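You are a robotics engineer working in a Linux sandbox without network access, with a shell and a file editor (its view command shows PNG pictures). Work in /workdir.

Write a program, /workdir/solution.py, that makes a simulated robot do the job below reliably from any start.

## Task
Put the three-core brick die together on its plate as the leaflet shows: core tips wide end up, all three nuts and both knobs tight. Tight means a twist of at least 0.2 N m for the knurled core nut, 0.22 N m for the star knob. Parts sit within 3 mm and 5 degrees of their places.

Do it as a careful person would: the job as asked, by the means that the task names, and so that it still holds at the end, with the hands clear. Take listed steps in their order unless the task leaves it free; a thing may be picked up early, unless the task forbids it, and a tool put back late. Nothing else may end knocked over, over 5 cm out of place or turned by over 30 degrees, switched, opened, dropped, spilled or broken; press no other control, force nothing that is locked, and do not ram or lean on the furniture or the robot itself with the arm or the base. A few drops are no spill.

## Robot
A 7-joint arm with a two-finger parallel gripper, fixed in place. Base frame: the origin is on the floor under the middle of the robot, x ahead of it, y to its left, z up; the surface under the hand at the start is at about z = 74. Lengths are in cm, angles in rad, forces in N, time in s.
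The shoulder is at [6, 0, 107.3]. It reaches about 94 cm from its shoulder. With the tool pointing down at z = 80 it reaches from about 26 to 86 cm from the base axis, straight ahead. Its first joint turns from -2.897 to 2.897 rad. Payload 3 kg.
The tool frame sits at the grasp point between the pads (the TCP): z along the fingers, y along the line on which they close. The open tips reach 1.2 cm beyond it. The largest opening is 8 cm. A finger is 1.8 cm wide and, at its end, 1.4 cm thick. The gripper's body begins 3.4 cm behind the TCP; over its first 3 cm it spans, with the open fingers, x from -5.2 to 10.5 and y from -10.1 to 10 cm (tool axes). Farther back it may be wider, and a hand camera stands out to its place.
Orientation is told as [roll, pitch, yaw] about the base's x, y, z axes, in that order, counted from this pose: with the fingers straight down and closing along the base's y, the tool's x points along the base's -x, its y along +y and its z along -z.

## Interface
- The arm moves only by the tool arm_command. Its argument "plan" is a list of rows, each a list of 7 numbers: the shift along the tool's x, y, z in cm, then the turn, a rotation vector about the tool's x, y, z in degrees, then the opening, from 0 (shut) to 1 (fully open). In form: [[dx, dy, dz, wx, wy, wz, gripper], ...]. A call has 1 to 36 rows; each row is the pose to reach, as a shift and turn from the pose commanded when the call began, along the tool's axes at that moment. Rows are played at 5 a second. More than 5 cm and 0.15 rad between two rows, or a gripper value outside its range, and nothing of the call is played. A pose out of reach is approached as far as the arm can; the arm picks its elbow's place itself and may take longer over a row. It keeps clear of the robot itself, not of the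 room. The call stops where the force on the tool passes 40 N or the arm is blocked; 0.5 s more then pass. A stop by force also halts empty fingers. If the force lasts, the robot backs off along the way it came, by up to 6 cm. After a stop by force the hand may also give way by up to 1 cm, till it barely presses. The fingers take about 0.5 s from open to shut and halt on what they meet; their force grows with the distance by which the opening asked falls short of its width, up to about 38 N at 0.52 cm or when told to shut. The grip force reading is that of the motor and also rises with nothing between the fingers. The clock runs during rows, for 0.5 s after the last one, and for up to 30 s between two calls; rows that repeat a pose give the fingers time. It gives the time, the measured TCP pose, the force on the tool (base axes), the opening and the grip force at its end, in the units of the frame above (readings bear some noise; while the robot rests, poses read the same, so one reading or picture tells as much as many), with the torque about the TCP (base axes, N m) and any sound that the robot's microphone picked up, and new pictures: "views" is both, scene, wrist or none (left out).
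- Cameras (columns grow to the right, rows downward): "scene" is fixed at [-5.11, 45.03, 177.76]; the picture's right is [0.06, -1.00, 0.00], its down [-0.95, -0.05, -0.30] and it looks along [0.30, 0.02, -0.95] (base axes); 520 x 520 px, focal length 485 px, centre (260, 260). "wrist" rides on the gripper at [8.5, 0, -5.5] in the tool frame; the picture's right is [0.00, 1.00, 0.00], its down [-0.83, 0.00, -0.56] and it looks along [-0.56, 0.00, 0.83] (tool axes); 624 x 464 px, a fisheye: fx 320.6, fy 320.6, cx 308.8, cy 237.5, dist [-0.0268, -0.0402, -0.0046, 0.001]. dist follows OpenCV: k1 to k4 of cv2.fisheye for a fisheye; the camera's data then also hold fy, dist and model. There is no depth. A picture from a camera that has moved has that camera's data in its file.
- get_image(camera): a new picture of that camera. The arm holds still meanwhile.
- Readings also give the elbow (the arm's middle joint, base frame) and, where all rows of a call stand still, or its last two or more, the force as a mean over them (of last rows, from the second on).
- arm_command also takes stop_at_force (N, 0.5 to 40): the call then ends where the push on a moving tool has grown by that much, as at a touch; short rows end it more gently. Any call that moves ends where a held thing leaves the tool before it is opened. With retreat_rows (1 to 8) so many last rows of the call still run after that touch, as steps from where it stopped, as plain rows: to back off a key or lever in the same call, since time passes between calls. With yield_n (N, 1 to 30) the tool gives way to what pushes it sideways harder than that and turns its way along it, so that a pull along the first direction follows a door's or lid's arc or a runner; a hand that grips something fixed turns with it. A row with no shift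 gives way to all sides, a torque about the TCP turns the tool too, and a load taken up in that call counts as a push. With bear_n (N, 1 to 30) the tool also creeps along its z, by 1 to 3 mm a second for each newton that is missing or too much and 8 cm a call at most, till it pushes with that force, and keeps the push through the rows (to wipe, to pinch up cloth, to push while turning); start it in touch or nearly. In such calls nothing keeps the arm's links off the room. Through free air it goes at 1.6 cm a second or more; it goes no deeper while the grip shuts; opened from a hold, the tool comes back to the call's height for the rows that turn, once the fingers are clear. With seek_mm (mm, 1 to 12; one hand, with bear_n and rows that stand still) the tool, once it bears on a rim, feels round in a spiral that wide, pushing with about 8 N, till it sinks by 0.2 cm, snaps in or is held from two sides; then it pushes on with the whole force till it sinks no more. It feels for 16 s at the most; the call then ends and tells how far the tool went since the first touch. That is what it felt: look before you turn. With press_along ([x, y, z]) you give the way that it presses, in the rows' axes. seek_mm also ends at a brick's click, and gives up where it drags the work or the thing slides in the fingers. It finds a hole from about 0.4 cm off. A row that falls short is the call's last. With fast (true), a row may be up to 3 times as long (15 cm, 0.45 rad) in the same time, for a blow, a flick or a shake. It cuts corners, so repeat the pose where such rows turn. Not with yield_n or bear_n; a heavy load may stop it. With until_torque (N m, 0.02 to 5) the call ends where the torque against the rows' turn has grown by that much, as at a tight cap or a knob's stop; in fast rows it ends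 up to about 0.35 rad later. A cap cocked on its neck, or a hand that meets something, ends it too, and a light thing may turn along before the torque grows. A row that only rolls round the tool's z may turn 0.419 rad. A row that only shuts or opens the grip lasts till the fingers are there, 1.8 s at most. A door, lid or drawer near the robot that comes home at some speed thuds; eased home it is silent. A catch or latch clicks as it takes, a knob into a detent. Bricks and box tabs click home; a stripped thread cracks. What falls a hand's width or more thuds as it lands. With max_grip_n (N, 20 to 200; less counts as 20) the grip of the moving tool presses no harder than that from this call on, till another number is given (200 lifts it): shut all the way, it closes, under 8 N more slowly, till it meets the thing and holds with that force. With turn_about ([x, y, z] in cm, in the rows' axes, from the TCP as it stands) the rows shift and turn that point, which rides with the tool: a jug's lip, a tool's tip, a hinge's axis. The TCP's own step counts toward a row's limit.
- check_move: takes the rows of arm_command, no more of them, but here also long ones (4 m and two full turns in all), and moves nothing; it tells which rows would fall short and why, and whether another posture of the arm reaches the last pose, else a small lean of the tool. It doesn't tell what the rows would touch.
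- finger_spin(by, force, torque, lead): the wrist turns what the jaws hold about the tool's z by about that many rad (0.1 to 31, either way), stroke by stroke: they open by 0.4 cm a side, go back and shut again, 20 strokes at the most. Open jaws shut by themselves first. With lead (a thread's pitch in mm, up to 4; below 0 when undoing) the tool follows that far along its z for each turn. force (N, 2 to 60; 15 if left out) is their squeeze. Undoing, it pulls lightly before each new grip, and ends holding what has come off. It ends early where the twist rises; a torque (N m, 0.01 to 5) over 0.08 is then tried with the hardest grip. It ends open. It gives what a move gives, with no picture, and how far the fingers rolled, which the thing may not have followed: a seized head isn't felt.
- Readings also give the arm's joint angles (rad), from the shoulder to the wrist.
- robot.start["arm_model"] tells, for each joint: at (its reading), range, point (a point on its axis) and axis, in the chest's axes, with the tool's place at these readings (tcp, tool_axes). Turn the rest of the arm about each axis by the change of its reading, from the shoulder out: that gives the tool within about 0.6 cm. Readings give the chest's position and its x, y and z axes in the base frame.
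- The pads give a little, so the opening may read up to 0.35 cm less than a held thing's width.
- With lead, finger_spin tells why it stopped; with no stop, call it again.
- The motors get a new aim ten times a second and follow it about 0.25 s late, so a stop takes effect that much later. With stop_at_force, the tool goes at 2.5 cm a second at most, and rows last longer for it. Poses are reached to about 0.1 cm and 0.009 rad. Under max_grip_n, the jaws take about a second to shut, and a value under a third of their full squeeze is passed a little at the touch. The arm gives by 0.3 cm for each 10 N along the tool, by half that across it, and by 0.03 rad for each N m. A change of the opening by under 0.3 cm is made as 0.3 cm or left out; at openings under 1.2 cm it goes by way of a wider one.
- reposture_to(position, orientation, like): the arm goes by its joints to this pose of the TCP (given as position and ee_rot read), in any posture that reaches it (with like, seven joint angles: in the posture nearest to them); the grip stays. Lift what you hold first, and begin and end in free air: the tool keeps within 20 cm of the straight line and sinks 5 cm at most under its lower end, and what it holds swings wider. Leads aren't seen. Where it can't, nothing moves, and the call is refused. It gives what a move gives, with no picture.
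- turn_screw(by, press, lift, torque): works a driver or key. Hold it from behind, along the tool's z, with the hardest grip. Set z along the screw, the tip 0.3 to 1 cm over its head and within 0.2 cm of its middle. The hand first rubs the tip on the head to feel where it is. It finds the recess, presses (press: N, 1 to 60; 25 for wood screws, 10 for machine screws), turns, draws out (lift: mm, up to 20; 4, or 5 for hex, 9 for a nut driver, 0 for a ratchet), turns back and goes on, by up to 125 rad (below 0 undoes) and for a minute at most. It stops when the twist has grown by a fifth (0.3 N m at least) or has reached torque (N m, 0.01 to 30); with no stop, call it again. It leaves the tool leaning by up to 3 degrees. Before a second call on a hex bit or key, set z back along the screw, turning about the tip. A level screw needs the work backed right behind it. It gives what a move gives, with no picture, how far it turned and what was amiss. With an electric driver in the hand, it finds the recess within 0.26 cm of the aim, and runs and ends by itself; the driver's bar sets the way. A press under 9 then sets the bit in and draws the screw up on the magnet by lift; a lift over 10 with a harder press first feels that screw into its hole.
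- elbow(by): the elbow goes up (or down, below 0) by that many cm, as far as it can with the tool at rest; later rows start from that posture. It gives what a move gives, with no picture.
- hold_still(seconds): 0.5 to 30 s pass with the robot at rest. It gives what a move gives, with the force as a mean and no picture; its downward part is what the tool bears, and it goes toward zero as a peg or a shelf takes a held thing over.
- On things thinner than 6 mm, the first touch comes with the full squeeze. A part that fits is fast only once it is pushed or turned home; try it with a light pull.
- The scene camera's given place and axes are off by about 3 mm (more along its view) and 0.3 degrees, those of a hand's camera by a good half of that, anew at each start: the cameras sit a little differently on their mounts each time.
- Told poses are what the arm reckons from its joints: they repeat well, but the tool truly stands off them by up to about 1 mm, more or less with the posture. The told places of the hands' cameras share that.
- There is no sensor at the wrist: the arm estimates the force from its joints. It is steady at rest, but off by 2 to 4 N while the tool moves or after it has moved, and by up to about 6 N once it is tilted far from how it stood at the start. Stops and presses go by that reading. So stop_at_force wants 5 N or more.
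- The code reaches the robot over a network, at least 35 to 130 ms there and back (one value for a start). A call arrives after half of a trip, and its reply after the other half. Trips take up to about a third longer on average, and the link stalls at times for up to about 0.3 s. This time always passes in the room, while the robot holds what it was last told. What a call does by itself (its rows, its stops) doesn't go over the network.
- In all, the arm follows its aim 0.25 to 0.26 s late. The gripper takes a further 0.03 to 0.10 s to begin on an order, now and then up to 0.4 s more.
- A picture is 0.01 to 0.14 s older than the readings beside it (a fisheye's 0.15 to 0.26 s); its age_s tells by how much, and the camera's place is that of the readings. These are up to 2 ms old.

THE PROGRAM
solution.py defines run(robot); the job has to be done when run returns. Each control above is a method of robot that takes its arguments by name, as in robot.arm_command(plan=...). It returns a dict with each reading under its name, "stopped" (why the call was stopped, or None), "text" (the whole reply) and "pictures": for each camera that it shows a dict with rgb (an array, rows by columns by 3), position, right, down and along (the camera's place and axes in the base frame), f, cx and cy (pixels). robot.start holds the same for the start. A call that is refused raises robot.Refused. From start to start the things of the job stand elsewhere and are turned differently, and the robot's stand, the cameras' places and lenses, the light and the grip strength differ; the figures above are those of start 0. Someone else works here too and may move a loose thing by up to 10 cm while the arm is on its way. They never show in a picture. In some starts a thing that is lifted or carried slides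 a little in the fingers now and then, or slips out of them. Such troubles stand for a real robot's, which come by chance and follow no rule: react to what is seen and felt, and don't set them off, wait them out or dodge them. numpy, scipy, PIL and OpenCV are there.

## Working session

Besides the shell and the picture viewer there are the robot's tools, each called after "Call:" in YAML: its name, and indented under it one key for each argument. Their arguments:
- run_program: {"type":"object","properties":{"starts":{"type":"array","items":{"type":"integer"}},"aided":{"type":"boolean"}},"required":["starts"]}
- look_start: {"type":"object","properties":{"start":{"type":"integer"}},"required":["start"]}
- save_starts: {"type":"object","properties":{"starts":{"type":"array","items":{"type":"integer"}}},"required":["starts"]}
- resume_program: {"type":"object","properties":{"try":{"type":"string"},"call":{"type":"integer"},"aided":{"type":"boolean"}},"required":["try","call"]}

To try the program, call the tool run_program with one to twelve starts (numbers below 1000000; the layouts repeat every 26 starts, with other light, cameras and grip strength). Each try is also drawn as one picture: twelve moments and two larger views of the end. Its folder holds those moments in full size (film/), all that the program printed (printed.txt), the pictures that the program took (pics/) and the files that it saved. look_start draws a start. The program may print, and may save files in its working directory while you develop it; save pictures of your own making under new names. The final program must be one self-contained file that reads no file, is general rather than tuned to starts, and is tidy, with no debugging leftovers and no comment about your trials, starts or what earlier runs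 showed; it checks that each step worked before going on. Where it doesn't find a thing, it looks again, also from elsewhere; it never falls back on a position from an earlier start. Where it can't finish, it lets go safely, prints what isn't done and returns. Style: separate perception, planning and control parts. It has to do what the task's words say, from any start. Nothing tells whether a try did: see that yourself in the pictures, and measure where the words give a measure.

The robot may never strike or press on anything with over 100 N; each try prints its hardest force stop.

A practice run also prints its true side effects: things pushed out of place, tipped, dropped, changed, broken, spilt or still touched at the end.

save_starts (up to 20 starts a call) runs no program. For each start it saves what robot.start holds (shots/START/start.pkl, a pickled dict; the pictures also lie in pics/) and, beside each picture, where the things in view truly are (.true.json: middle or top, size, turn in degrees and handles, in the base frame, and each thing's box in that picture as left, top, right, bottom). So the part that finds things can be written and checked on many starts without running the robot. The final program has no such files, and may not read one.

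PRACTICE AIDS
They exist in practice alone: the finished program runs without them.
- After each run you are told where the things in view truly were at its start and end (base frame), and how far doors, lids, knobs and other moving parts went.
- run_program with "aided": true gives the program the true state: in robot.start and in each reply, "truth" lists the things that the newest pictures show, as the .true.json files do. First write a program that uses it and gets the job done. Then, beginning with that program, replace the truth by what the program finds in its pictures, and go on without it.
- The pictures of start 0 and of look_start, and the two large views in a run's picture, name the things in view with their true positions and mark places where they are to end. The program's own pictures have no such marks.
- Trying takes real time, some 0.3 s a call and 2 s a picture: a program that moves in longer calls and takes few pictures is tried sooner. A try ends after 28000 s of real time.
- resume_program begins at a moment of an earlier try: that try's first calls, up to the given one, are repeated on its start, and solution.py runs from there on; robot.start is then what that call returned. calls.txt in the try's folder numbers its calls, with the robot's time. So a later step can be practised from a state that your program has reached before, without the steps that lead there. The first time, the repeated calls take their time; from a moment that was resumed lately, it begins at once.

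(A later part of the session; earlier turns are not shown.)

```bash
cd /workdir; cat src/10_head* src/20_shapes* src/25_kit*
```

```text
"""Assembles the three-core brick die in the order of its leaflet.

Perception fits edge models of the plate and the parts to the pictures, planning
chooses parts, grips and paths, and control moves the arm and checks each step.
Lengths are in cm, angles in rad, forces in N; a pose is a 4 x 4 matrix.
"""
import math
from contextlib import suppress
from dataclasses import dataclass
from functools import lru_cache
from itertools import product

import cv2
import numpy as np
from scipy.spatial.transform import Rotation

# =============================================================================
# Poses
# =============================================================================

TOOL_DOWN = np.diag([-1.0, 1.0, -1.0])


def pose(position=(0, 0, 0), rotation=None):
    matrix = np.eye(4)
    matrix[:3, 3] = position
    if rotation is not None:
        matrix[:3, :3] = rotation
    return matrix


def turn(vector):
    return Rotation.from_rotvec(vector).as_matrix()


def flat_pose(x, y, z, yaw=0.0):
    return pose((x, y, z), turn((0, 0, yaw)))


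def hand_pose(position, yaw, lean=0.0, roll=0.0):
    """The tool pointing down, its camera looking along yaw, its fingers leaning towards the camera."""
    return pose(position, turn((0, 0, yaw)) @ turn((roll, 0, 0)) @ turn((0, lean, 0)) @ TOOL_DOWN)


def from_twist(twist):
    return pose(twist[:3], turn(twist[3:]))


def to_twist(matrix):
    return np.r_[matrix[:3, 3], Rotation.from_matrix(matrix[:3, :3]).as_rotvec()]


def inverse(matrix):
    rotation = matrix[:3, :3].T
    return pose(-rotation @ matrix[:3, 3], rotation)


def apply(matrix, points):
    return np.asarray(points, float) @ matrix[:3, :3].T + matrix[:3, 3]


def shifted(matrix, shift):
    return pose(shift) @ matrix


def raised(matrix, height):
    return shifted(matrix, (0, 0, height))


def azimuth(vector):
    return math.atan2(vector[1], vector[0])


def yaw_of(matrix):
    return azimuth(matrix[:3, 0])


def hand_angles(tool):
    """The yaw, lean and roll of a tool pose, as hand_pose takes them."""
    yaw, roll, lean = Rotation.from_matrix(tool[:3, :3] @ TOOL_DOWN).as_euler("ZXY")
    return np.array([yaw, lean, roll])


def heading(yaw):
    return np.array([math.cos(yaw), math.sin(yaw), 0.0])


def wrap(angle, period=2 * math.pi):
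    return (angle + period / 2) % period - period / 2


def distance(first, second):
    """The distance between two places as seen from above."""
    return math.hypot(first[0] - second[0], first[1] - second[1])


def unit(vectors):
    return vectors / (np.linalg.norm(vectors, axis=-1, keepdims=True) + 1e-12)


# =============================================================================
# The kit: each part has its origin in the middle of its underside, x along it
# =============================================================================

TABLE_Z = 74.0
PLATE_HEIGHT = 2.2
NOTCH_DEPTH = 1.3
WALL_X, WALL_Y = 13.6, 6.9
CORE_PITCH = 7.2
ROD_TOP = 6.2
DOWEL_HEIGHT = 1.4
CORNER_PIN_HEIGHT = 3.9
LINER_X, DOWEL_SPAN = 6.675, 4.0
STUD_HEIGHT = 5.0
POST_HEIGHT = 2.9
LEAFLET_SIDE, LEAFLET_SLOPE = 29.7, math.radians(62)


class Shape:
    """A rigid thing: sharp edges to look for, and convex solids that hide what lies behind."""

    def __init__(self):
        self.points = np.zeros((0, 3))
        self.tangents = np.zeros((0, 3))
        self.cones = []
        self.knees = []
        self.solids = []
        self.hulls = []

    def add_edge(self, points, tangents):
        self.points = np.vstack([self.points, points])
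        self.tangents = np.vstack([self.tangents, unit(np.broadcast_to(tangents, points.shape))])

    def add_line(self, start, end):
        start, end = np.array(start, float), np.array(end, float)
        length = np.linalg.norm(end - start)
        count = int(np.clip(length / 0.25, 5, 12 + length * 1.5))
        share = np.linspace(0.15, length - 0.15, count)[:, None] / length
        self.add_edge(start + share * (end - start), end - start)

    def add_outline(self, corners, z):
        for start, end in zip(corners, corners[1:] + corners[:1]):
            self.add_line((*start, z), (*end, z))

    def add_ring(self, x, y, z, radius, lobes=0, depth=0.0):
        count = int(12 + 16 * radius)
        angle = np.arange(count) * 2 * math.pi / count

        def rim(a):
            r = radius + depth * np.cos(lobes * a)
            return np.c_[x + r * np.cos(a), y + r * np.sin(a), np.full(count, z)]

        self.add_edge(rim(angle), rim(angle + 0.01) - rim(angle - 0.01))

    def add_block(self, low, high, edges=True):
        (x0, y0, z0), (x1, y1, z1) = low, high
        self.solids.append(np.c_[np.vstack([np.eye(3), -np.eye(3)]), [x1, y1, z1, -x0, -y0, -z0]])
        self.hulls.append(np.array(list(product(*zip(low, high))), float))
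        if edges:
            corners = [(x0, y0), (x1, y0), (x1, y1), (x0, y1)]
            self.add_outline(corners, z1)
            self.add_outline(corners, z0)
            for corner in corners:
                self.add_line((*corner, z0), (*corner, z1))

    def add_cone(self, x, y, z0, z1, r0, r1=None, outline=True):
        r1 = r0 if r1 is None else r1
        angle = np.arange(12) * math.pi / 6
        slope = (r1 - r0) / (z1 - z0)
        normals = np.c_[np.cos(angle), np.sin(angle), np.full(12, -slope)]
        sides = np.c_[normals, normals @ (x, y, z0) + 0.96 * r0] / math.hypot(1, slope)
        self.solids.append(np.vstack([sides, (0, 0, 1, z1), (0, 0, -1, -z0)]))
        self.hulls.append(np.vstack([normals * (r, r, 0) + (x, y, z) for z, r in ((z0, r0), (z1, r1))]))
        if outline:
            self.cones.append((x, y, z0, z1, r0, r1))

    def add_pin(self, x, y, z0, z1, radius, tip_radius):
        self.add_cone(x, y, z0, z1 - 0.15, radius)
        if tip_radius > 0.2:
            self.add_ring(x, y, z1, tip_radius)

    def add_knee(self, below, knee, above):
        """A blunt edge of a turned profile, which shows only where it is part of the outline."""
        out = np.array([heading(angle) for angle in np.arange(36) * math.pi / 18])
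        normals = [(z1 - z0) * out + (0, 0, r0 - r1) for (z0, r0), (z1, r1) in ((below, knee), (knee, above))]
        self.knees.append((knee[1] * out + (0, 0, knee[0]), np.cross((0, 0, 1), out), *normals))

    def add_shape(self, other, place):
        """Joins another shape to this one, at a pose that is turned about z only."""
        back, rotation = inverse(place), place[:3, :3]
        self.add_edge(apply(place, other.points), other.tangents @ rotation.T)
        self.cones += [(*apply(place, (x, y, z0)), z1 + place[2, 3], r0, r1)
                       for x, y, z0, z1, r0, r1 in other.cones]
        self.solids += [np.c_[planes[:, :3] @ back[:3, :3], planes[:, 3] - planes[:, :3] @ back[:3, 3]]
                        for planes in other.solids]
        self.hulls += [apply(place, hull) for hull in other.hulls]

    def edges_from(self, eye):
        """The sharp edges, and the outlines of the round faces as seen from eye."""
        points, tangents = [self.points], [self.tangents]
        for x, y, z0, z1, r0, r1 in self.cones:
            radius_at_eye = r0 + (r1 - r0) * (eye[2] - z0) / (z1 - z0)
            ratio = radius_at_eye / (math.hypot(eye[0] - x, eye[1] - y) + 1e-9)
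            if abs(ratio) > 0.95:
                continue
            share = np.linspace(0.15, 0.85, int(3 + 1.5 * (z1 - z0)))[:, None]
            for side in (-1, 1):
                out = heading(math.atan2(eye[1] - y, eye[0] - x) + side * math.acos(ratio))
                start, end = (x, y, z0) + r0 * out, (x, y, z1) + r1 * out
                points.append(start + share * (end - start))
                tangents.append(np.tile(unit(end - start), (len(share), 1)))
        for ring, around, below, above in self.knees:
            outline = ((eye - ring) * below).sum(axis=1) * ((eye - ring) * above).sum(axis=1) < 0
            points.append(ring[outline])
            tangents.append(around[outline])
        return np.vstack(points), np.vstack(tangents)

    def hides(self, eye, points, margin):
        """Which points lie behind this shape, grown by margin, as seen from eye."""
        hidden = np.zeros(len(points), bool)
        rays = points - eye
        for planes in self.solids:
            room = planes[:, 3] + margin - planes[:, :3] @ eye
            rate = rays @ planes[:, :3].T
            rate[np.abs(rate) < 1e-9] = 1e-9
            crossing = room / rate
            enter = np.where(rate < 0, crossing, 0.0).max(axis=1).clip(0)
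            leave = np.where(rate > 0, crossing, 1.0).min(axis=1).clip(max=1)
            hidden |= enter < leave
        return hidden


def plate_shape():
    shape, top = Shape(), PLATE_HEIGHT
    floor = top - NOTCH_DEPTH
    outer = [(-17, -9), (17, -9), (17, 9), (-17, 9)]
    half = [(12.7, -6), (12.7, -0.87), (14.57, -0.87), (14.57, 0.87), (12.7, 0.87), (12.7, 6)]
    shape.add_outline(outer, top)
    shape.add_outline(half + [(-x, -y) for x, y in half], top)
    for s in (-1, 1):
        def block(x0, x1, y0, y1, z0, z1, edges=False):
            corners = np.array([(s * x0, s * y0, z0), (s * x1, s * y1, z1)])
            shape.add_block(corners.min(axis=0), corners.max(axis=0), edges)

        block(-17, 17, 6, 9, 0, top)
        block(12.7, 17, 0.87, 9, 0, top)
        block(12.7, 17, -9, -0.87, 0, top)
        block(14.57, 17, -9, 9, 0, top)
        block(12.7, 17, -9, 9, 0, floor)
        block(-0.63, 0.63, 6.03, 7.77, top, top + POST_HEIGHT, edges=True)
        shape.add_pin(0, s * WALL_Y, top + POST_HEIGHT, top + STUD_HEIGHT, 0.4, 0.3)
        for t in (-1, 1):
            shape.add_ring(t * 15.7, s * 7.5, top, 0.5)
            shape.add_pin(t * WALL_X, s * WALL_Y, top, top + CORNER_PIN_HEIGHT, 0.29, 0.15)
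            for x in (LINER_X - DOWEL_SPAN, LINER_X + DOWEL_SPAN):
                shape.add_pin(t * x, s * WALL_Y, top, top + DOWEL_HEIGHT, 0.29, 0.15)
    return shape


def bar_shape(length, width, height, holes=(), rods=()):
    shape = Shape()
    shape.add_block((-length / 2, -width / 2, 0), (length / 2, width / 2, height))
    for x, radius in holes:
        shape.add_ring(x, 0, height, radius)
        shape.add_ring(x, 0, 0, radius)
    for x in rods:
        shape.add_pin(x, 0, height, ROD_TOP, 0.4, 0.3)
    return shape


def round_shape(profile, bore):
    """A turned part with a bore, from its (height, radius) profile."""
    shape = Shape()
    for z, radius in (profile[-1], profile[0]):
        shape.add_ring(0, 0, z, radius)
        shape.add_ring(0, 0, z, bore)
    for (z0, r0), (z1, r1) in zip(profile, profile[1:]):
        shape.add_cone(0, 0, z0, z1, r0, r1, outline=z1 - z0 > 0.3)
    for corners in zip(profile, profile[1:], profile[2:]):
        shape.add_knee(*corners)
    return shape


def knob_shape():
    """A six-lobed star on a round hub."""
    shape = Shape()
    for z in (0.4, 1.6):
        shape.add_ring(0, 0, z, 1.66, lobes=6, depth=0.13)
    shape.add_ring(0, 0, 1.6, 0.42)
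    shape.add_cone(0, 0, 0.4, 1.6, 1.58, outline=False)
    for lobe in np.arange(6) * math.pi / 3:
        shape.add_cone(*1.15 * heading(lobe)[:2], 0.4, 1.6, 0.64, outline=False)
    shape.add_ring(0, 0, 0, 0.9)
    shape.add_ring(0, 0, 0, 0.42)
    shape.add_cone(0, 0, 0, 0.4, 0.9, outline=False)
    return shape


def leaflet_shape(length):
    """A sheet that leans back from its foot, as a flight of narrow steps."""
    shape = Shape()
    for y in np.arange(0, LEAFLET_SIDE * math.cos(LEAFLET_SLOPE), 0.5):
        top = (y + 0.5) * math.tan(LEAFLET_SLOPE) + 1
        shape.add_block((-length / 2, y, 0), (length / 2, y + 2, top), edges=False)
    return shape


def finger_blocks(opening):
    blocks = []
    for y0, y1, z0, z1, x in ((0, 1.45, -0.9, 1.1, 0.9), (0.9, 2.1, -2.2, -0.9, 1.0),
                              (0.9, 2.7, -3.4, -1.6, 1.05)):
        y0, y1 = y0 + opening / 2, y1 + opening / 2
        blocks += [((-x, y0, z0), (x, y1, z1)), ((-x, -y1, z0), (x, -y0, z1))]
    return blocks


def hand_shape(opening):
    """What the wrist camera sees of the gripper, in the tool frame."""
    shape = Shape()
    for low, high in [((-3.0, -10, -9), (2.2, 10, -3.4)), *finger_blocks(opening)]:
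        shape.add_block(low, high, edges=False)
    return shape


@dataclass(eq=False)
class Kind:
    """One sort of part: its model, its body's size, and how it is gripped.

    The TCP is at the height grip_z of an upright part and at one of turn_z of a
    fallen one. A reversible part is the same upside down.
    """
    name: str
    shape: Shape
    colour: str
    size: tuple
    period: float = math.pi
    grip_z: float = 0.0
    turn_z: tuple = ()
    reversible: bool = False
    tumbles: tuple = ()

    def __post_init__(self):
        self.round = self.size[0] == self.size[1]
        self.middle = np.array([0, 0, self.size[2] / 2])
        self.corners = np.vstack(self.shape.hulls) if self.round else \
            self.middle + np.array(list(product((-0.5, 0.5), repeat=3))) * self.size
        self.upright = Rest(self, (0, 0, 0), regrips=0, settle=0.45 if self.round else 0.2)
        self.rests = [self.upright] + [Rest(self, *tumble) for tumble in self.tumbles]

    def angles_to_rests(self, ups):
        """The angles between directions of the part's own and the one that is up in each rest."""
        x, y, z = np.atleast_2d(ups).T
        x, y = (0 * x, np.hypot(x, y)) if self.round else (abs(x), abs(y))
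        folded = np.c_[x, y, abs(z) if self.reversible else z]
        return np.arccos((folded @ np.array([rest.up for rest in self.rests]).T).clip(-1, 1))


class Rest:
    """A way to lie on a level surface, reached from upright by a turn.

    A part that is let go within the angle settle of it falls into it, and has to
    be gripped and turned regrips times to get upright again.
    """

    def __init__(self, kind, rotation_vector, regrips, settle):
        rotation = turn(rotation_vector)
        self.kind, self.up, self.regrips, self.settle = kind, rotation[2], regrips, settle
        corners = kind.corners @ rotation.T
        low, high = corners.min(axis=0), corners.max(axis=0)
        self.size = high - low
        self.pose = pose(-np.r_[(low + high)[:2] / 2, low[2]], rotation)
        self.lying = abs(self.up[2]) < 0.9
        self.period = kind.period if not self.lying else math.pi if kind.reversible else 2 * math.pi


ON_SIDE, ON_HEAD, ON_END = (math.pi / 2, 0, 0), (math.pi, 0, 0), (0, -math.pi / 2, 0)
ON_CONE = (math.atan2(1.0, 0.6), 0, 0)
ROD_WIDTH = 0.8

PLATE = Kind("plate", plate_shape(), "grey", (34, 18, PLATE_HEIGHT))
LEAFLET = Kind("leaflet", leaflet_shape(44), "grey", (42, 1, 0), period=2 * math.pi)
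BRIDGE = Kind("core bridge", bar_shape(29, 1.6, 1.2, rods=(-CORE_PITCH, 0, CORE_PITCH)),
              "grey", (29, 1.6, 1.2), grip_z=4.6, turn_z=(4.6,), tumbles=[(ON_SIDE, 1, 0.1)])
SLEEVE = Kind("core sleeve", round_shape([(0, 0.9), (1.8, 0.9)], 0.44),
              "black", (1.8, 1.8, 1.8), period=0, grip_z=2.0, turn_z=(0.4, 0.9, 1.4),
              reversible=True, tumbles=[(ON_SIDE, 1, 0.3)])
TIP = Kind("core tip", round_shape([(0, 1.1), (1.0, 1.7), (2.12, 1.7), (2.2, 1.62)], 0.44),
           "grey", (3.4, 3.4, 2.2), period=0, grip_z=1.9, turn_z=(1.2, 1.6),
           tumbles=[(ON_CONE, 1, 0.2), (ON_SIDE, 1, 0.3), (ON_HEAD, 2, 0.4)])
NUT = Kind("core nut", round_shape([(0, 1.32), (1.3, 1.32)], 0.42),
           "brass", (2.65, 2.65, 1.3), period=0, grip_z=1.35, turn_z=(0.15, 0.65, 1.15),
           reversible=True, tumbles=[(ON_SIDE, 1, 0.1)])
SHORT_LINER = Kind("short liner", bar_shape(11.9, 1.8, 3, [(-DOWEL_SPAN, 0.35), (DOWEL_SPAN, 0.35)]),
                   "grey", (11.9, 1.8, 3), grip_z=2.7, turn_z=(0.8, 1.5, 2.2),
                   reversible=True, tumbles=[(ON_SIDE, 2, 0.2), (ON_END, 1, 0.015)])
LONG_LINER = Kind("long liner", bar_shape(15.6, 1.8, 3, [(-WALL_Y, 0.35), (WALL_Y, 0.35)]),
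                  "grey", (15.6, 1.8, 3), grip_z=2.7, turn_z=(0.8, 1.5, 2.2),
                  reversible=True, tumbles=[(ON_SIDE, 2, 0.2), (ON_END, 1, 0.015)])
CLAMP = Kind("clamp bar", bar_shape(29, 1.8, 1, [(-WALL_X, 0.35), (0, 0.45), (WALL_X, 0.35)]),
             "blue", (29, 1.8, 1), grip_z=1.35, reversible=True, tumbles=[(ON_SIDE, 1, 0.2)])
KNOB = Kind("star knob", knob_shape(), "red", (3.4, 3.4, 1.6), period=math.pi / 3, grip_z=1.5,
            turn_z=(0.6, 1.0, 1.5), tumbles=[(ON_SIDE, 1, 0.2), (ON_HEAD, 2, 0.4)])
PARTS = (BRIDGE, SLEEVE, TIP, NUT, SHORT_LINER, LONG_LINER, CLAMP, KNOB)
```

```bash
cd /workdir; cat src/30_vision* src/35_search*
```

```text
# =============================================================================
# Perception: pictures and edge fitting
# =============================================================================

CAMERA_MOUNT = pose((8.505, 0.0, -5.375), turn((0, -0.5978, 0)) @ turn((0, 0, math.pi / 2)))
FISHEYE_LIMIT = 1.0


class View:
    """A picture with its camera; for the wrist camera also the tool that carries it."""

    def __init__(self, picture, opening=None, mount_error=None):
        self.rgb = picture["rgb"]
        self.focal = np.array([picture["f"], picture.get("fy", picture["f"])])
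        self.centre = np.array([picture["cx"], picture["cy"]])
        self.dist = picture.get("dist")
        axes = np.array([picture["right"], picture["down"], picture["along"]], float).T
        self.told = pose(picture["position"], Rotation.from_matrix(axes).as_matrix())
        self.tool = None if opening is None else self.told @ inverse(CAMERA_MOUNT)
        self.hand = [] if opening is None else [(hand_shape(opening), self.tool)]
        self.image = cv2.GaussianBlur(self.rgb.astype(np.float32), (0, 0), 0.6)
        self.correct(np.zeros(6) if mount_error is None else mount_error)

    def correct(self, mount_error):
        self.pose = self.told @ from_twist(mount_error)
        self.eye = self.pose[:3, 3]

    def _stretch(self, angle):
        square = angle * angle
        k = self.dist
        return 1 + square * (k[0] + square * (k[1] + square * (k[2] + square * k[3])))

    def project(self, points):
        local = (np.asarray(points, float) - self.eye) @ self.pose[:3, :3]
        if self.dist is None:
            scale = 1 / np.maximum(local[..., 2], 1e-3)
        else:
            radius = np.hypot(local[..., 0], local[..., 1]) + 1e-9
            angle = np.arctan2(radius, local[..., 2]).clip(max=1.3)
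            scale = angle * self._stretch(angle) / radius
        return local[..., :2] * scale[..., None] * self.focal + self.centre

    def rays(self, pixels):
        plane = (np.asarray(pixels, float) - self.centre) / self.focal
        radius = np.linalg.norm(plane, axis=-1, keepdims=True) + 1e-9
        if self.dist is None:
            angle = np.arctan(radius)
        else:
            angle = radius
            for _ in range(12):
                angle = (radius / self._stretch(angle)).clip(max=1.3)
        local = np.concatenate([plane / radius * np.sin(angle), np.cos(angle)], axis=-1)
        return local @ self.pose[:3, :3].T

    def in_frame(self, pixels, border=4):
        size = np.array(self.rgb.shape[1::-1])
        inside = ((pixels > border) & (pixels < size - 1 - border)).all(axis=-1)
        if self.dist is not None:
            radius = np.linalg.norm(pixels - self.centre, axis=-1)
            inside &= radius < FISHEYE_LIMIT * self._stretch(FISHEYE_LIMIT) * self.focal[0] - border
        return inside

    def sees(self, points, others=(), margin=0.1):
        """Which points are in the picture and behind neither the hand nor the other things."""
        seen = self.in_frame(self.project(points))
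        for shape, place in [*self.hand, *others]:
            back = inverse(place)
            seen[seen] = ~shape.hides(apply(back, self.eye), apply(back, points[seen]), margin)
        return seen

    def on_level(self, pixels, z):
        """Where the rays of these pixels come down to the height z."""
        rays = self.rays(pixels)
        return self.eye + rays * (z - self.eye[2]) / rays[..., 2:].clip(max=-0.05)

    def clear_pixels(self, others, floor):
        """A mask of the pixels that show the floor level, not the hand or one of the others."""
        rows, columns = self.rgb.shape[:2]
        pixels = np.stack(np.meshgrid(np.arange(1.5, columns, 4), np.arange(1.5, rows, 4)), axis=-1)
        seen = self.sees(self.on_level(pixels.reshape(-1, 2), floor), others, margin=0.0)
        return cv2.resize(seen.reshape(pixels.shape[:2]).astype(np.float32), (columns, rows)) > 0.5

    def sample(self, pixels, image=None):
        pixels = np.asarray(pixels, np.float32)
        rows = pixels.reshape(-1, pixels.shape[-2], 2)
        image = self.image if image is None else image
        values = cv2.remap(image, rows, None, cv2.INTER_LINEAR, borderMode=cv2.BORDER_REPLICATE)
        return values.reshape(pixels.shape[:-1] + image.shape[2:])


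@dataclass
class Edges:
    """Model edge points in one view, with the picture's edges that were found beside them."""
    view: View
    local: np.ndarray
    pixels: np.ndarray
    normals: np.ndarray
    offsets: np.ndarray = None
    strength: np.ndarray = None

    def misses(self, place):
        """The distances in pixels to the found edges, and their slopes by the points' shifts."""
        world = apply(place, self.local)
        pixels = self.view.project(world)
        slopes = [((self.view.project(world + 0.01 * axis) - pixels) * self.normals).sum(1) / 0.01
                  for axis in np.eye(3)]
        return ((pixels - self.pixels) * self.normals).sum(1) - self.offsets, np.array(slopes).T


def visible_edges(view, shape, place, others=()):
    eye = apply(inverse(place), view.eye)
    local, tangents = shape.edges_from(eye)
    world = apply(place, local)
    pixels = view.project(world)
    along = (view.project(apply(place, local + 0.01 * tangents)) - pixels) / 0.01
    scale = view.focal[0] / np.linalg.norm(world - view.eye, axis=1)
    keep = (np.linalg.norm(along, axis=1) > 0.25 * scale) & ~shape.hides(eye, local, -0.02)
    keep[keep] = view.sees(world[keep], others)
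    along = unit(along[keep])
    return Edges(view, local[keep], pixels[keep], np.c_[-along[:, 1], along[:, 0]])


def match_edges(view, shape, place, others, reach):
    """Looks across each visible model edge for the nearest clear step in colour."""
    edges = visible_edges(view, shape, place, others)
    if not len(edges.local):
        edges.offsets = edges.strength = np.zeros(0)
        return edges
    steps = np.arange(-reach - 1.5, reach + 1.75, 0.5)
    across = edges.pixels[:, None] + steps[:, None] * edges.normals[:, None]
    along = edges.normals[:, None, ::-1] * (1, -1)
    profile = sum(view.sample(across + k * along) for k in (-1, 0, 1)) / 3
    slope = np.linalg.norm(profile[:, 2:] - profile[:, :-2], axis=2)
    before, here, after = slope[:, :-2], slope[:, 1:-1], slope[:, 2:]
    contrast = here / (profile[:, 2:-2].mean(axis=2) + 40)
    closeness = np.exp(-0.5 * (steps[2:-2] / (0.7 * reach)) ** 2)
    merit = np.sqrt(contrast.clip(max=0.4)) * closeness * ((here >= before) & (here > after))
    pick = np.arange(len(merit)), merit.argmax(axis=1)
    curve = (2 * here - before - after)[pick].clip(1e-6)
    edges.offsets = steps[2:-2][pick[1]] + (0.25 * (after - before)[pick] / curve).clip(-0.25, 0.25)
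    edges.strength = ((contrast[pick] - 0.03) / 0.07).clip(0, 1) * (merit[pick] > 0)
    return edges


def robust_weights(edges, misses, reach):
    return edges.strength / (1 + (misses / (0.25 * reach)) ** 2) ** 2


def by_twist(slopes, points, frame):
    """Turns slopes by point shifts into slopes by a twist of frame that carries the points."""
    return np.c_[slopes @ frame[:3, :3], np.cross(points - frame[:3, 3], slopes) @ frame[:3, :3]]


@dataclass
class Fit:
    """A fitted pose, the share of its visible edges that was found, and its uncertainty."""
    pose: np.ndarray
    support: float
    count: int
    spread: np.ndarray
    edges: list


def fit_pose(views, shape, start, freedom, others=(), reaches=(8, 5, 3, 2, 2), frame=None):
    """Fits a pose to the views. freedom says how far it may go along and about each axis."""
    frame = start if frame is None else frame
    inner = inverse(frame) @ start
    prior = np.diag(1 / np.maximum(freedom, 1e-5) ** 2)
    twist = np.zeros(6)
    for reach in reaches:
        place = frame @ from_twist(twist) @ inner
        matches = [match_edges(view, shape, place, others, reach) for view in views]
        for _ in range(3):
            moved = frame @ from_twist(twist)
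            normal, pull = prior.copy(), -prior @ twist
            for edges in matches:
                misses, slopes = edges.misses(moved @ inner)
                rows = by_twist(slopes, apply(moved @ inner, edges.local), moved)
                weighted = rows.T * robust_weights(edges, misses, reach)
                normal += weighted @ rows
                pull -= weighted @ misses
            twist += np.linalg.solve(normal, pull)
    place = frame @ from_twist(twist) @ inner
    matches = [match_edges(view, shape, place, others, 2) for view in views]
    found = np.concatenate([edges.strength * (np.abs(edges.offsets) < 1.0) for edges in matches])
    support = float(found.mean()) if len(found) else 0.0
    return Fit(place, support, len(found), np.sqrt(np.diag(np.linalg.inv(normal))), matches)


def calibrate_mount(views, shape, place, others=()):
    """Finds how the wrist camera sits on its mount from views of one thing at several headings."""
    freedom = np.array([2, 2, 0.05, 0.001, 0.001, 0.1, 0.2, 0.2, 0.2, 0.004, 0.004, 0.004])
    prior = np.diag(10 / freedom ** 2)
    state = np.zeros(12)
    for reach in (8, 6, 4, 3, 2, 2):
        current = place @ from_twist(state[:6])
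        matches = [match_edges(view, shape, current, others, reach) for view in views]
        for _ in range(3):
            current = place @ from_twist(state[:6])
            normal, pull = prior.copy(), -prior @ state
            for edges in matches:
                misses, slopes = edges.misses(current)
                world = apply(current, edges.local)
                rows = np.c_[by_twist(slopes, world, current),
                             -by_twist(slopes, world, edges.view.pose)]
                weighted = rows.T * robust_weights(edges, misses, reach)
                normal += weighted @ rows
                pull -= weighted @ misses
            state += np.linalg.solve(normal, pull)
            for view in views:
                view.correct(state[6:])
    return state[6:], place @ from_twist(state[:6])


# =============================================================================
# Perception: finding things
# =============================================================================

UNKNOWN = np.float32(0.3)
LEAST_SCORE, DOUBTFUL_SCORE, SURE_SCORE = 0.36, 0.48, 0.55


class Thing:
    """A part, the plate or the leaflet at a pose, with the score of the evidence for it.

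    A lodged part is on the die, where its colour does not tell it from what is behind.
    """

    def __init__(self, kind, place, score=0.0):
        if kind.reversible and place[2, 2] < -0.5:
            place = place @ pose(2 * kind.middle, turn(ON_HEAD))
        self.kind, self.pose, self.score, self.lodged = kind, place, score, False

    @property
    def place(self):
        return apply(self.pose, self.kind.middle)

    @property
    def model(self):
        return self.kind.shape, self.pose

    @property
    def rest(self):
        return self.kind.rests[self.kind.angles_to_rests(self.pose[2, :3]).argmin()]

    @property
    def footing(self):
        """The level frame on the table under the thing's middle, from which its rest is counted."""
        rest = self.rest
        axis = 2 if rest.lying else 0
        yaw = azimuth(self.pose[:3, axis]) - azimuth(rest.pose[:3, axis])
        return flat_pose(*self.place[:2], TABLE_Z, yaw)


def ramp(values, zero, one):
    return ((values - zero) / (one - zero)).clip(0, 1).astype(np.float32)


def colour_maps(view):
    """How well each pixel fits each colour of the kit, judged against the wooden table."""
    logs = np.log(view.image + 4)
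    warm, red = logs[..., 0] - logs[..., 2], logs[..., 0] - logs[..., 1]
    wood = (warm > 0.2) & (warm < 1.0) & (red > 0.06) & (red < 0.45) & (logs[..., 0] > 3.5)
    if wood.any():
        warm, red = warm - np.median(warm[wood]), red - np.median(red[wood])
    light = logs.mean(axis=2)
    around = cv2.medianBlur(view.image.mean(axis=2).astype(np.uint8), 31)
    relative = light - np.log(around + 4.0)
    yellow = warm - 2.2 * red
    grey = ramp(warm, -0.15, -0.33) * ramp(warm, -1.0, -0.8) * ramp(red, 0.1, 0.0)
    glare = ramp(view.image.max(axis=2), 200, 230) * ramp(red, -0.05, -0.12)
    return {
        "wood": (np.abs(warm) < 0.17) & (np.abs(red) < 0.08) & wood,
        "grey": np.maximum(grey * ramp(yellow, 0.35, 0.2), glare),
        "black": np.maximum(grey * ramp(relative, 0.5, 0.2), ramp(relative, -0.2, -0.5)),
        "blue": ramp(warm, -0.7, -0.95),
        "red": ramp(red, 0.15, 0.3) * ramp(yellow, 0.0, -0.15),
        "brass": np.maximum.reduce([ramp(yellow, 0.1, 0.25) * ramp(red, 0.2, 0.1),
                                    ramp(warm, 0.35, 0.55) * ramp(yellow, -0.2, 0.0), 0.8 * glare]),
    }


def table_outline(view):
    """Points round the largest stretch of bare table that the view shows near the camera."""
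    wood = cv2.medianBlur(colour_maps(view)["wood"].astype(np.uint8), 7)
    contours, _ = cv2.findContours(cv2.erode(wood, np.ones((7, 7))), cv2.RETR_EXTERNAL, cv2.CHAIN_APPROX_NONE)
    if not contours:
        return []
    points = view.on_level(max(contours, key=cv2.contourArea)[::5, 0], TABLE_Z)
    return [point[:2] for point in points if distance(point, view.eye) < view.eye[2] - TABLE_Z]


def probes(rest):
    """Points on a thing's top, and groups of points just outside it."""
    length, width = rest.size[:2] / 2
    if rest.kind is PLATE:
        xs, ys = np.linspace(-1, 1, 9), np.linspace(-1, 1, 5)

        def frame(x, y):
            return [[(x * t, s * y) for t in xs] for s in (-1, 1)] + \
                   [[(s * x, y * t) for t in ys] for s in (-1, 1)]

        inside = sum(frame(16.0, 8.1) + frame(13.6, 6.8), [])
        return np.array(inside), [np.array(group) for group in frame(18, 10) + frame(11.2, 4.4)]
    if rest.kind is LEAFLET:
        rows = [np.array([(x, y) for x in np.linspace(1 - length, length - 1, 11)])
                for y in (-0.8, 0.5, 1.5)]
        ends = [np.array([(s * (length + d), 0.5) for d in (0.8, 2)]) for s in (-1, 1)]
        return np.vstack(rows[1:]), rows[:1] + ends
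    if rest.kind.round:
        circle = np.array([heading(k * math.pi / 6)[:2] for k in range(12)])
        inner, outer = min(length, width), math.hypot(length, width * rest.lying)
        inside = np.vstack([circle * (inner - 0.3), circle[::2] * (inner / 2 + 0.1)])
        return inside, np.split(circle * (outer + 0.45), 4)
    xs = np.linspace(0.4 - length, length - 0.4, 9)
    inside = np.array([(x, s * max(width - 0.4, 0.2)) for x in xs for s in (-1, 1)])
    sides = [np.array([(x, s * (width + 0.6)) for x in xs]) for s in (-1, 1)]
    ends = [np.array([(s * (length + d), 0) for d in (0.6, 1.0)]) for s in (-1, 1)]
    return inside, sides + ends


def colour_peaks(view, likeness, rest, centre, radius, limit):
    """The places and headings at which a thing's outline best matches the colours."""
    kind = rest.kind
    step = 0.2 if kind.round else 0.35 if kind in PARTS else 0.6
    inside, outside = probes(rest)
    pad = int((math.hypot(*rest.size[:2]) / 2 + 2) / step)
    half = int(radius / step)
    axis = np.arange(-half - pad, half + pad + 1) * step
    xs, ys = np.meshgrid(centre[0] + axis, centre[1] + axis, indexing="ij")

    def plane(share):
        pixels = view.project(np.stack([xs, ys, np.full_like(xs, TABLE_Z + share * rest.size[2])], axis=-1))
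        values = np.where(view.in_frame(pixels), view.sample(pixels, likeness), UNKNOWN)
        return cv2.GaussianBlur(values, (0, 0), 0.5)

    def at(values, point, spin):
        i, j = np.round(spin @ point / step).astype(int) + pad
        return values[i:i + 2 * half + 1, j:j + 2 * half + 1]

    top, bottom = map(plane, (0.6, 0.3) if kind.round and rest.lying else (1, 0))
    body, beside = 0.75 * top + 0.25 * bottom, np.minimum(top, bottom)
    best = np.full((2 * half + 1,) * 2, -1, np.float32)
    yaws = np.zeros_like(best)
    for yaw in [0] if kind.round else np.arange(0, kind.period, 1.6 * step / max(rest.size)):
        spin = turn((0, 0, yaw))[:2, :2]
        groups = [sum(at(beside, p, spin) for p in group) / len(group) for group in outside]
        score = sum(at(body, p, spin) for p in inside) / len(inside)
        score -= 0.7 * sum(groups) / len(groups) + 0.3 * np.maximum.reduce(groups)
        yaws[score > best] = yaw
        best = np.maximum(best, score)
    window = np.ones((int(1.2 / step) | 1,) * 2, np.uint8)
    peaks = np.argwhere(((best >= cv2.dilate(best, window)) & (best > 0.3))[1:-1, 1:-1]) + 1
    things = []
    for i, j in sorted(map(tuple, peaks), key=lambda peak: -best[peak])[:20 * limit]:
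        footing = flat_pose(xs[i + pad, j + pad], ys[i + pad, j + pad], TABLE_Z, yaws[i, j])
        thing = Thing(kind, footing @ rest.pose)
        if len(things) < limit and not any(overlap(thing, other) for other in things):
            things.append(thing)
    return things


def overlap(first, second):
    """Whether the middle of either thing lies within the other, unless it is on top of it."""
    if distance(first.place, second.place) > max(first.kind.size + second.kind.size) \
            or abs(first.place[2] - second.place[2]) > (first.rest.size[2] + second.rest.size[2]) / 2 - 0.4:
        return False
    return any((np.abs(apply(inverse(a.footing), b.place)) < a.rest.size / 2 + 0.3)[:2].all()
               for a, b in ((first, second), (second, first)))


def best_fit(view, thing, moves, freedom, others, reaches):
    """The best of the fits that begin at the thing moved by each twist, in a level frame at its middle."""
    frame = pose(thing.place, thing.footing[:3, :3])
    fits = [fit_pose([view], thing.kind.shape, frame @ from_twist(move) @ inverse(frame) @ thing.pose,
                     np.array(freedom), others, reaches, frame @ from_twist(move)) for move in moves]
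    return max(fits, key=lambda fit: fit.support)


def refine(view, thing, others, slack):
    """Fits a thing that lies on the table, trying the shifts and turns that its colours leave open."""
    kind, rest = thing.kind, thing.rest
    scale = view.focal[0] / np.linalg.norm(thing.place - view.eye)
    reach = float(np.clip(0.8 * slack * scale, 2, 10))
    reaches = (reach, max(2, 0.6 * reach), max(2, 0.35 * reach), 2)
    freedom = [slack, slack, *((0.3, 0.005, 0.005) if kind is PLATE else (0.03, 0, 0)), 0.2 * bool(rest.period)]
    if slack < 0.5:
        return best_fit(view, thing, [np.zeros(6)], freedom, others, reaches)
    yaws = np.arange(0, rest.period - 0.01, 0.35 if kind.round else math.pi) if rest.period else [0]
    sideways = [0] if kind.round and rest.period else [0, -slack, slack]
    fit = best_fit(view, thing, [(0, y, 0, 0, 0, yaw) for y in sideways for yaw in yaws], freedom, others, reaches)
    if 0.3 < fit.support < 0.9:
        lengthways = [-1, 1] if kind.round or kind is PLATE else [-3.6, -2.4, -1.2, 1.2, 2.4, 3.6]
        moves = [(x * slack, 0, 0, 0, 0, 0) for x in lengthways]
        other = best_fit(view, Thing(kind, fit.pose), moves, freedom, others, reaches)
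        fit = other if other.support > fit.support + 0.02 else fit
    return fit


def refine_propped(view, fit, kind, others):
    """Fits anew a part that may lie on or against other things, raised and tilted."""
    freedom, reaches = (0.6, 0.6, 0.6, 0.2, 0.2 if kind.round else 0.08, 0.2), (12, 8, 5, 3, 2, 2)
    thing = Thing(kind, fit.pose)
    sight = apply(inverse(thing.footing), view.eye)
    tilts = [(0, 0), (0.4, 0), (-0.4, 0)] + ([(0, 0.4), (0, -0.4)] if kind.round else [])
    moves = [(*(sight * lift / sight[2]), *tilt, 0) for lift in (0.3, 1.1, 2.2, 3.0) for tilt in tilts]
    if not kind.round:
        moves += [(*(sight * lift / sight[2]), 0, side * 2 * lift / kind.size[0], 0)
                  for lift in (0.6, 1.1, 1.6) for side in (-1, 1)]
    propped = best_fit(view, thing, moves, freedom, others, reaches)
    moves = [(x, 0, 0, 0, 0, 0) for x in ((0,) if kind.round else (0, -1, 1, -2, 2))]
    propped = best_fit(view, Thing(kind, propped.pose), moves, freedom, others, reaches[1:])
    lowest = apply(propped.pose, kind.corners)[:, 2].min() - TABLE_Z
    return propped if -0.25 < lowest < 3.5 and propped.support > max(0.55, fit.support + 0.12) else fit


def outline_contrast(fit, shape, likeness, clear):
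    """By how much better the colours match just inside a fitted outline than just outside it."""
    edges, back = fit.edges[0], inverse(fit.pose)
    view = edges.view
    scale = view.focal[0] / np.linalg.norm(apply(fit.pose, edges.local) - view.eye, axis=1)
    step = (0.25 * scale).clip(1.8)[:, None] * edges.normals
    pixels = np.vstack([edges.pixels + step, edges.pixels - step])
    inside = shape.hides(apply(back, view.eye), apply(back, view.eye + 300 * view.rays(pixels)), 0.0)
    values, weights = view.sample(pixels, likeness), view.sample(pixels, clear.astype(np.float32))
    within, without = (((values * weights)[side].sum() + 2 * UNKNOWN) / (weights[side].sum() + 2)
                       for side in (inside, ~inside))
    return float(within - without)


def detect(view, kinds, centre, radius, others=(), known=(), fallen=()):
    """The things of these kinds within radius of centre, best first; known ones get a bonus.

    Things of the kinds in fallen may lie in any way, all others stand upright on the table.
    """
    colours, clear = colour_maps(view), view.clear_pixels(others, TABLE_Z)
    guesses = [(thing, 0.3, 0.1) for thing in known if distance(thing.place, centre) < radius]
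    for kind in kinds:
        likeness = np.where(clear, colours[kind.colour], UNKNOWN)
        for rest in kind.rests if kind in fallen else [kind.upright]:
            peaks = colour_peaks(view, likeness, rest, centre, radius, 8)
            guesses += [(thing, 0.6, -0.03 * bool(rest.regrips)) for thing in peaks]

    def scored(kind, fit, bonus):
        if fit.count < 15:
            return Thing(kind, fit.pose)
        contrast = outline_contrast(fit, kind.shape, colours[kind.colour], clear)
        seen = share_seen(view, Thing(kind, fit.pose), others)
        return Thing(kind, fit.pose, fit.support * min(1.0, 1.25 * contrast) * min(1.0, 2 * seen) ** 2 + bonus)

    fits = [(thing.kind, refine(view, thing, others, slack), bonus) for thing, slack, bonus in guesses]
    found = [scored(*fit) for fit in fits]
    for thing, (kind, fit, bonus) in zip(list(found), fits):
        rivals = [other for other in found if other.score > 0.72 and other.kind.colour == kind.colour]
        if kind in fallen and thing.score > 0.15 and not any(overlap(thing, rival) for rival in rivals):
            found.append(scored(kind, refine_propped(view, fit, kind, others), bonus - 0.05))
    kept = []
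    for thing in sorted(found, key=lambda thing: -thing.score):
        if thing.score > LEAST_SCORE and not any(overlap(thing, other) for other in kept):
            kept.append(thing)
    return kept


def detect_leaflet(view, plate):
    """The leaflet's foot behind the plate, or None."""
    clear = view.clear_pixels([plate.model], TABLE_Z)
    likeness = np.where(clear, colour_maps(view)["grey"], UNKNOWN)
    peaks = colour_peaks(view, likeness, LEAFLET.upright, apply(plate.pose, (0, 22, 0)), 15, 5)
    facing = [peak for peak in peaks if peak.pose[:3, 1] @ plate.pose[:3, 1] > 0.8]
    return facing[0] if facing else None


def block_surface(low, high, step):
    axes = [np.linspace(a, b, 2 + int((b - a) / step)) for a, b in zip(low, high)]
    points = np.array(np.meshgrid(*axes)).reshape(3, -1).T
    return points[((points == low) | (points == high)).any(axis=1)]


@lru_cache(maxsize=None)
def part_points(kind):
    if kind.round:
        return kind.corners
    return np.vstack([block_surface(hull.min(axis=0), hull.max(axis=0), 0.8) for hull in kind.shape.hulls])


def share_seen(view, thing, others):
    return view.sees(apply(thing.pose, part_points(thing.kind)), others).mean()


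def fit_in_hand(view, kind, in_hand):
    """How a held part sits in the jaws: as believed, unless the picture shows that it has slid."""
    spins = [flat_pose(0, 0, 0, yaw) for yaw in ((0, -0.35, 0.35) if kind is KNOB else (0,))]
    swivel = 0.2 if kind is KNOB else 0.03 if kind is BRIDGE else 0.0 if kind.round else 0.003

    def best(slides, freedom, reaches):
        starts = [view.tool @ from_twist((x, 0, z, 0, pitch, 0)) @ in_hand @ spin
                  for x, z, pitch in slides for spin in spins]
        fits = [fit_pose([view], kind.shape, start, np.array([*freedom, swivel]), (), reaches, view.tool)
                for start in starts]
        return max(fits, key=lambda fit: fit.support)

    fit = best([(0, 0, 0)], (0.02, 0.03, 0.02, 0.005, 0.005), (4, 3, 2, 2))
    note('      in hand', kind.name, 'firm %.2f' % fit.support, tw(inverse(view.tool) @ fit.pose @ inverse(in_hand)))  #dev
    for slides in (product([0], (0, 0.3, 0.6), (0, -0.08, 0.08)),
                   product((-1.2, -0.6, 0, 0.6, 1.2), (0, 0.4, 0.8), (0, -0.2, 0.2))):
        loose = best(slides, (0.15, 0.03, 0.3, 0.01, 0.05), (8, 5, 3, 2, 2))
        if loose.support > fit.support + 0.1: note('      SLID %.2f>%.2f' % (fit.support, loose.support), tw(inverse(view.tool) @ loose.pose @ inverse(in_hand)))  #dev
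        fit = loose if loose.support > fit.support + 0.1 else fit
        if fit.support > (0.6 if kind.round else 0.8):
            break
    return fit


def fit_on_seat(view, kind, home, guide, others):
    """The best fit of a part at the pose home, or else caught higher up on the guides there."""
    freedom = np.array([0.08, 0.08, 0.3, 0.005, 0.005, 0.2 if kind is KNOB else 0.003])
    spins = (0, -0.35, 0.35) if kind is KNOB else (0,)

    def best(starts):
        fits = [fit_pose([view], kind.shape, home @ start @ flat_pose(0, 0, 0, spin), freedom, others)
                for start in starts for spin in spins]
        return max(fits, key=lambda fit: fit.support * (fit.count >= 15))

    fit = best([np.eye(4)])
    if fit.support > 0.7:
        return fit
    slants = (0,) if kind.round else (0, -1, 1)
    caught = best([from_twist((0, 0, z, 0, 2 * slant * z / kind.size[0], 0))
                   for z in np.arange(0.4, guide, 0.4) for slant in slants])
    return caught if caught.support > fit.support + 0.15 else fit


def fit_on_die(view, kind, below, others):
    """A part that has dropped over the level pose below and has stayed on top of the die, or None."""
    freedom = np.array([0.6, 0.6, 0.5, 0.15, 0.15 if kind.round else 0.08, 0.15 * bool(kind.period)])
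    levels = PLATE_HEIGHT + np.array([0, DOWEL_HEIGHT, 3, 4])
    shifts, yaws = np.arange(-2, 2.1, 1), (0,) if kind.round else (0, -0.2, 0.2)

    def fits(starts, reaches):
        found = [fit_pose([view], kind.shape, start, freedom, others, reaches) for start in starts]
        found = [fit for fit in found if share_seen(view, Thing(kind, fit.pose), others) > 0.6]
        return sorted(found, key=lambda fit: -fit.support)

    rough = fits([below @ flat_pose(*start) for start in product(shifts, shifts, levels, yaws)], (10, 5))
    best = fits([fit.pose for fit in rough[:8]], (6, 4, 3, 2, 2))
    note('      on die', [(round(fit.support, 2), fit.count, tw(inverse(below) @ fit.pose)) for fit in best[:3]])  #dev
    if best and best[0].support > 0.62 and best[0].pose[2, 3] > TABLE_Z + 1.5:
        return Thing(kind, best[0].pose, 1.0)
    return None
```

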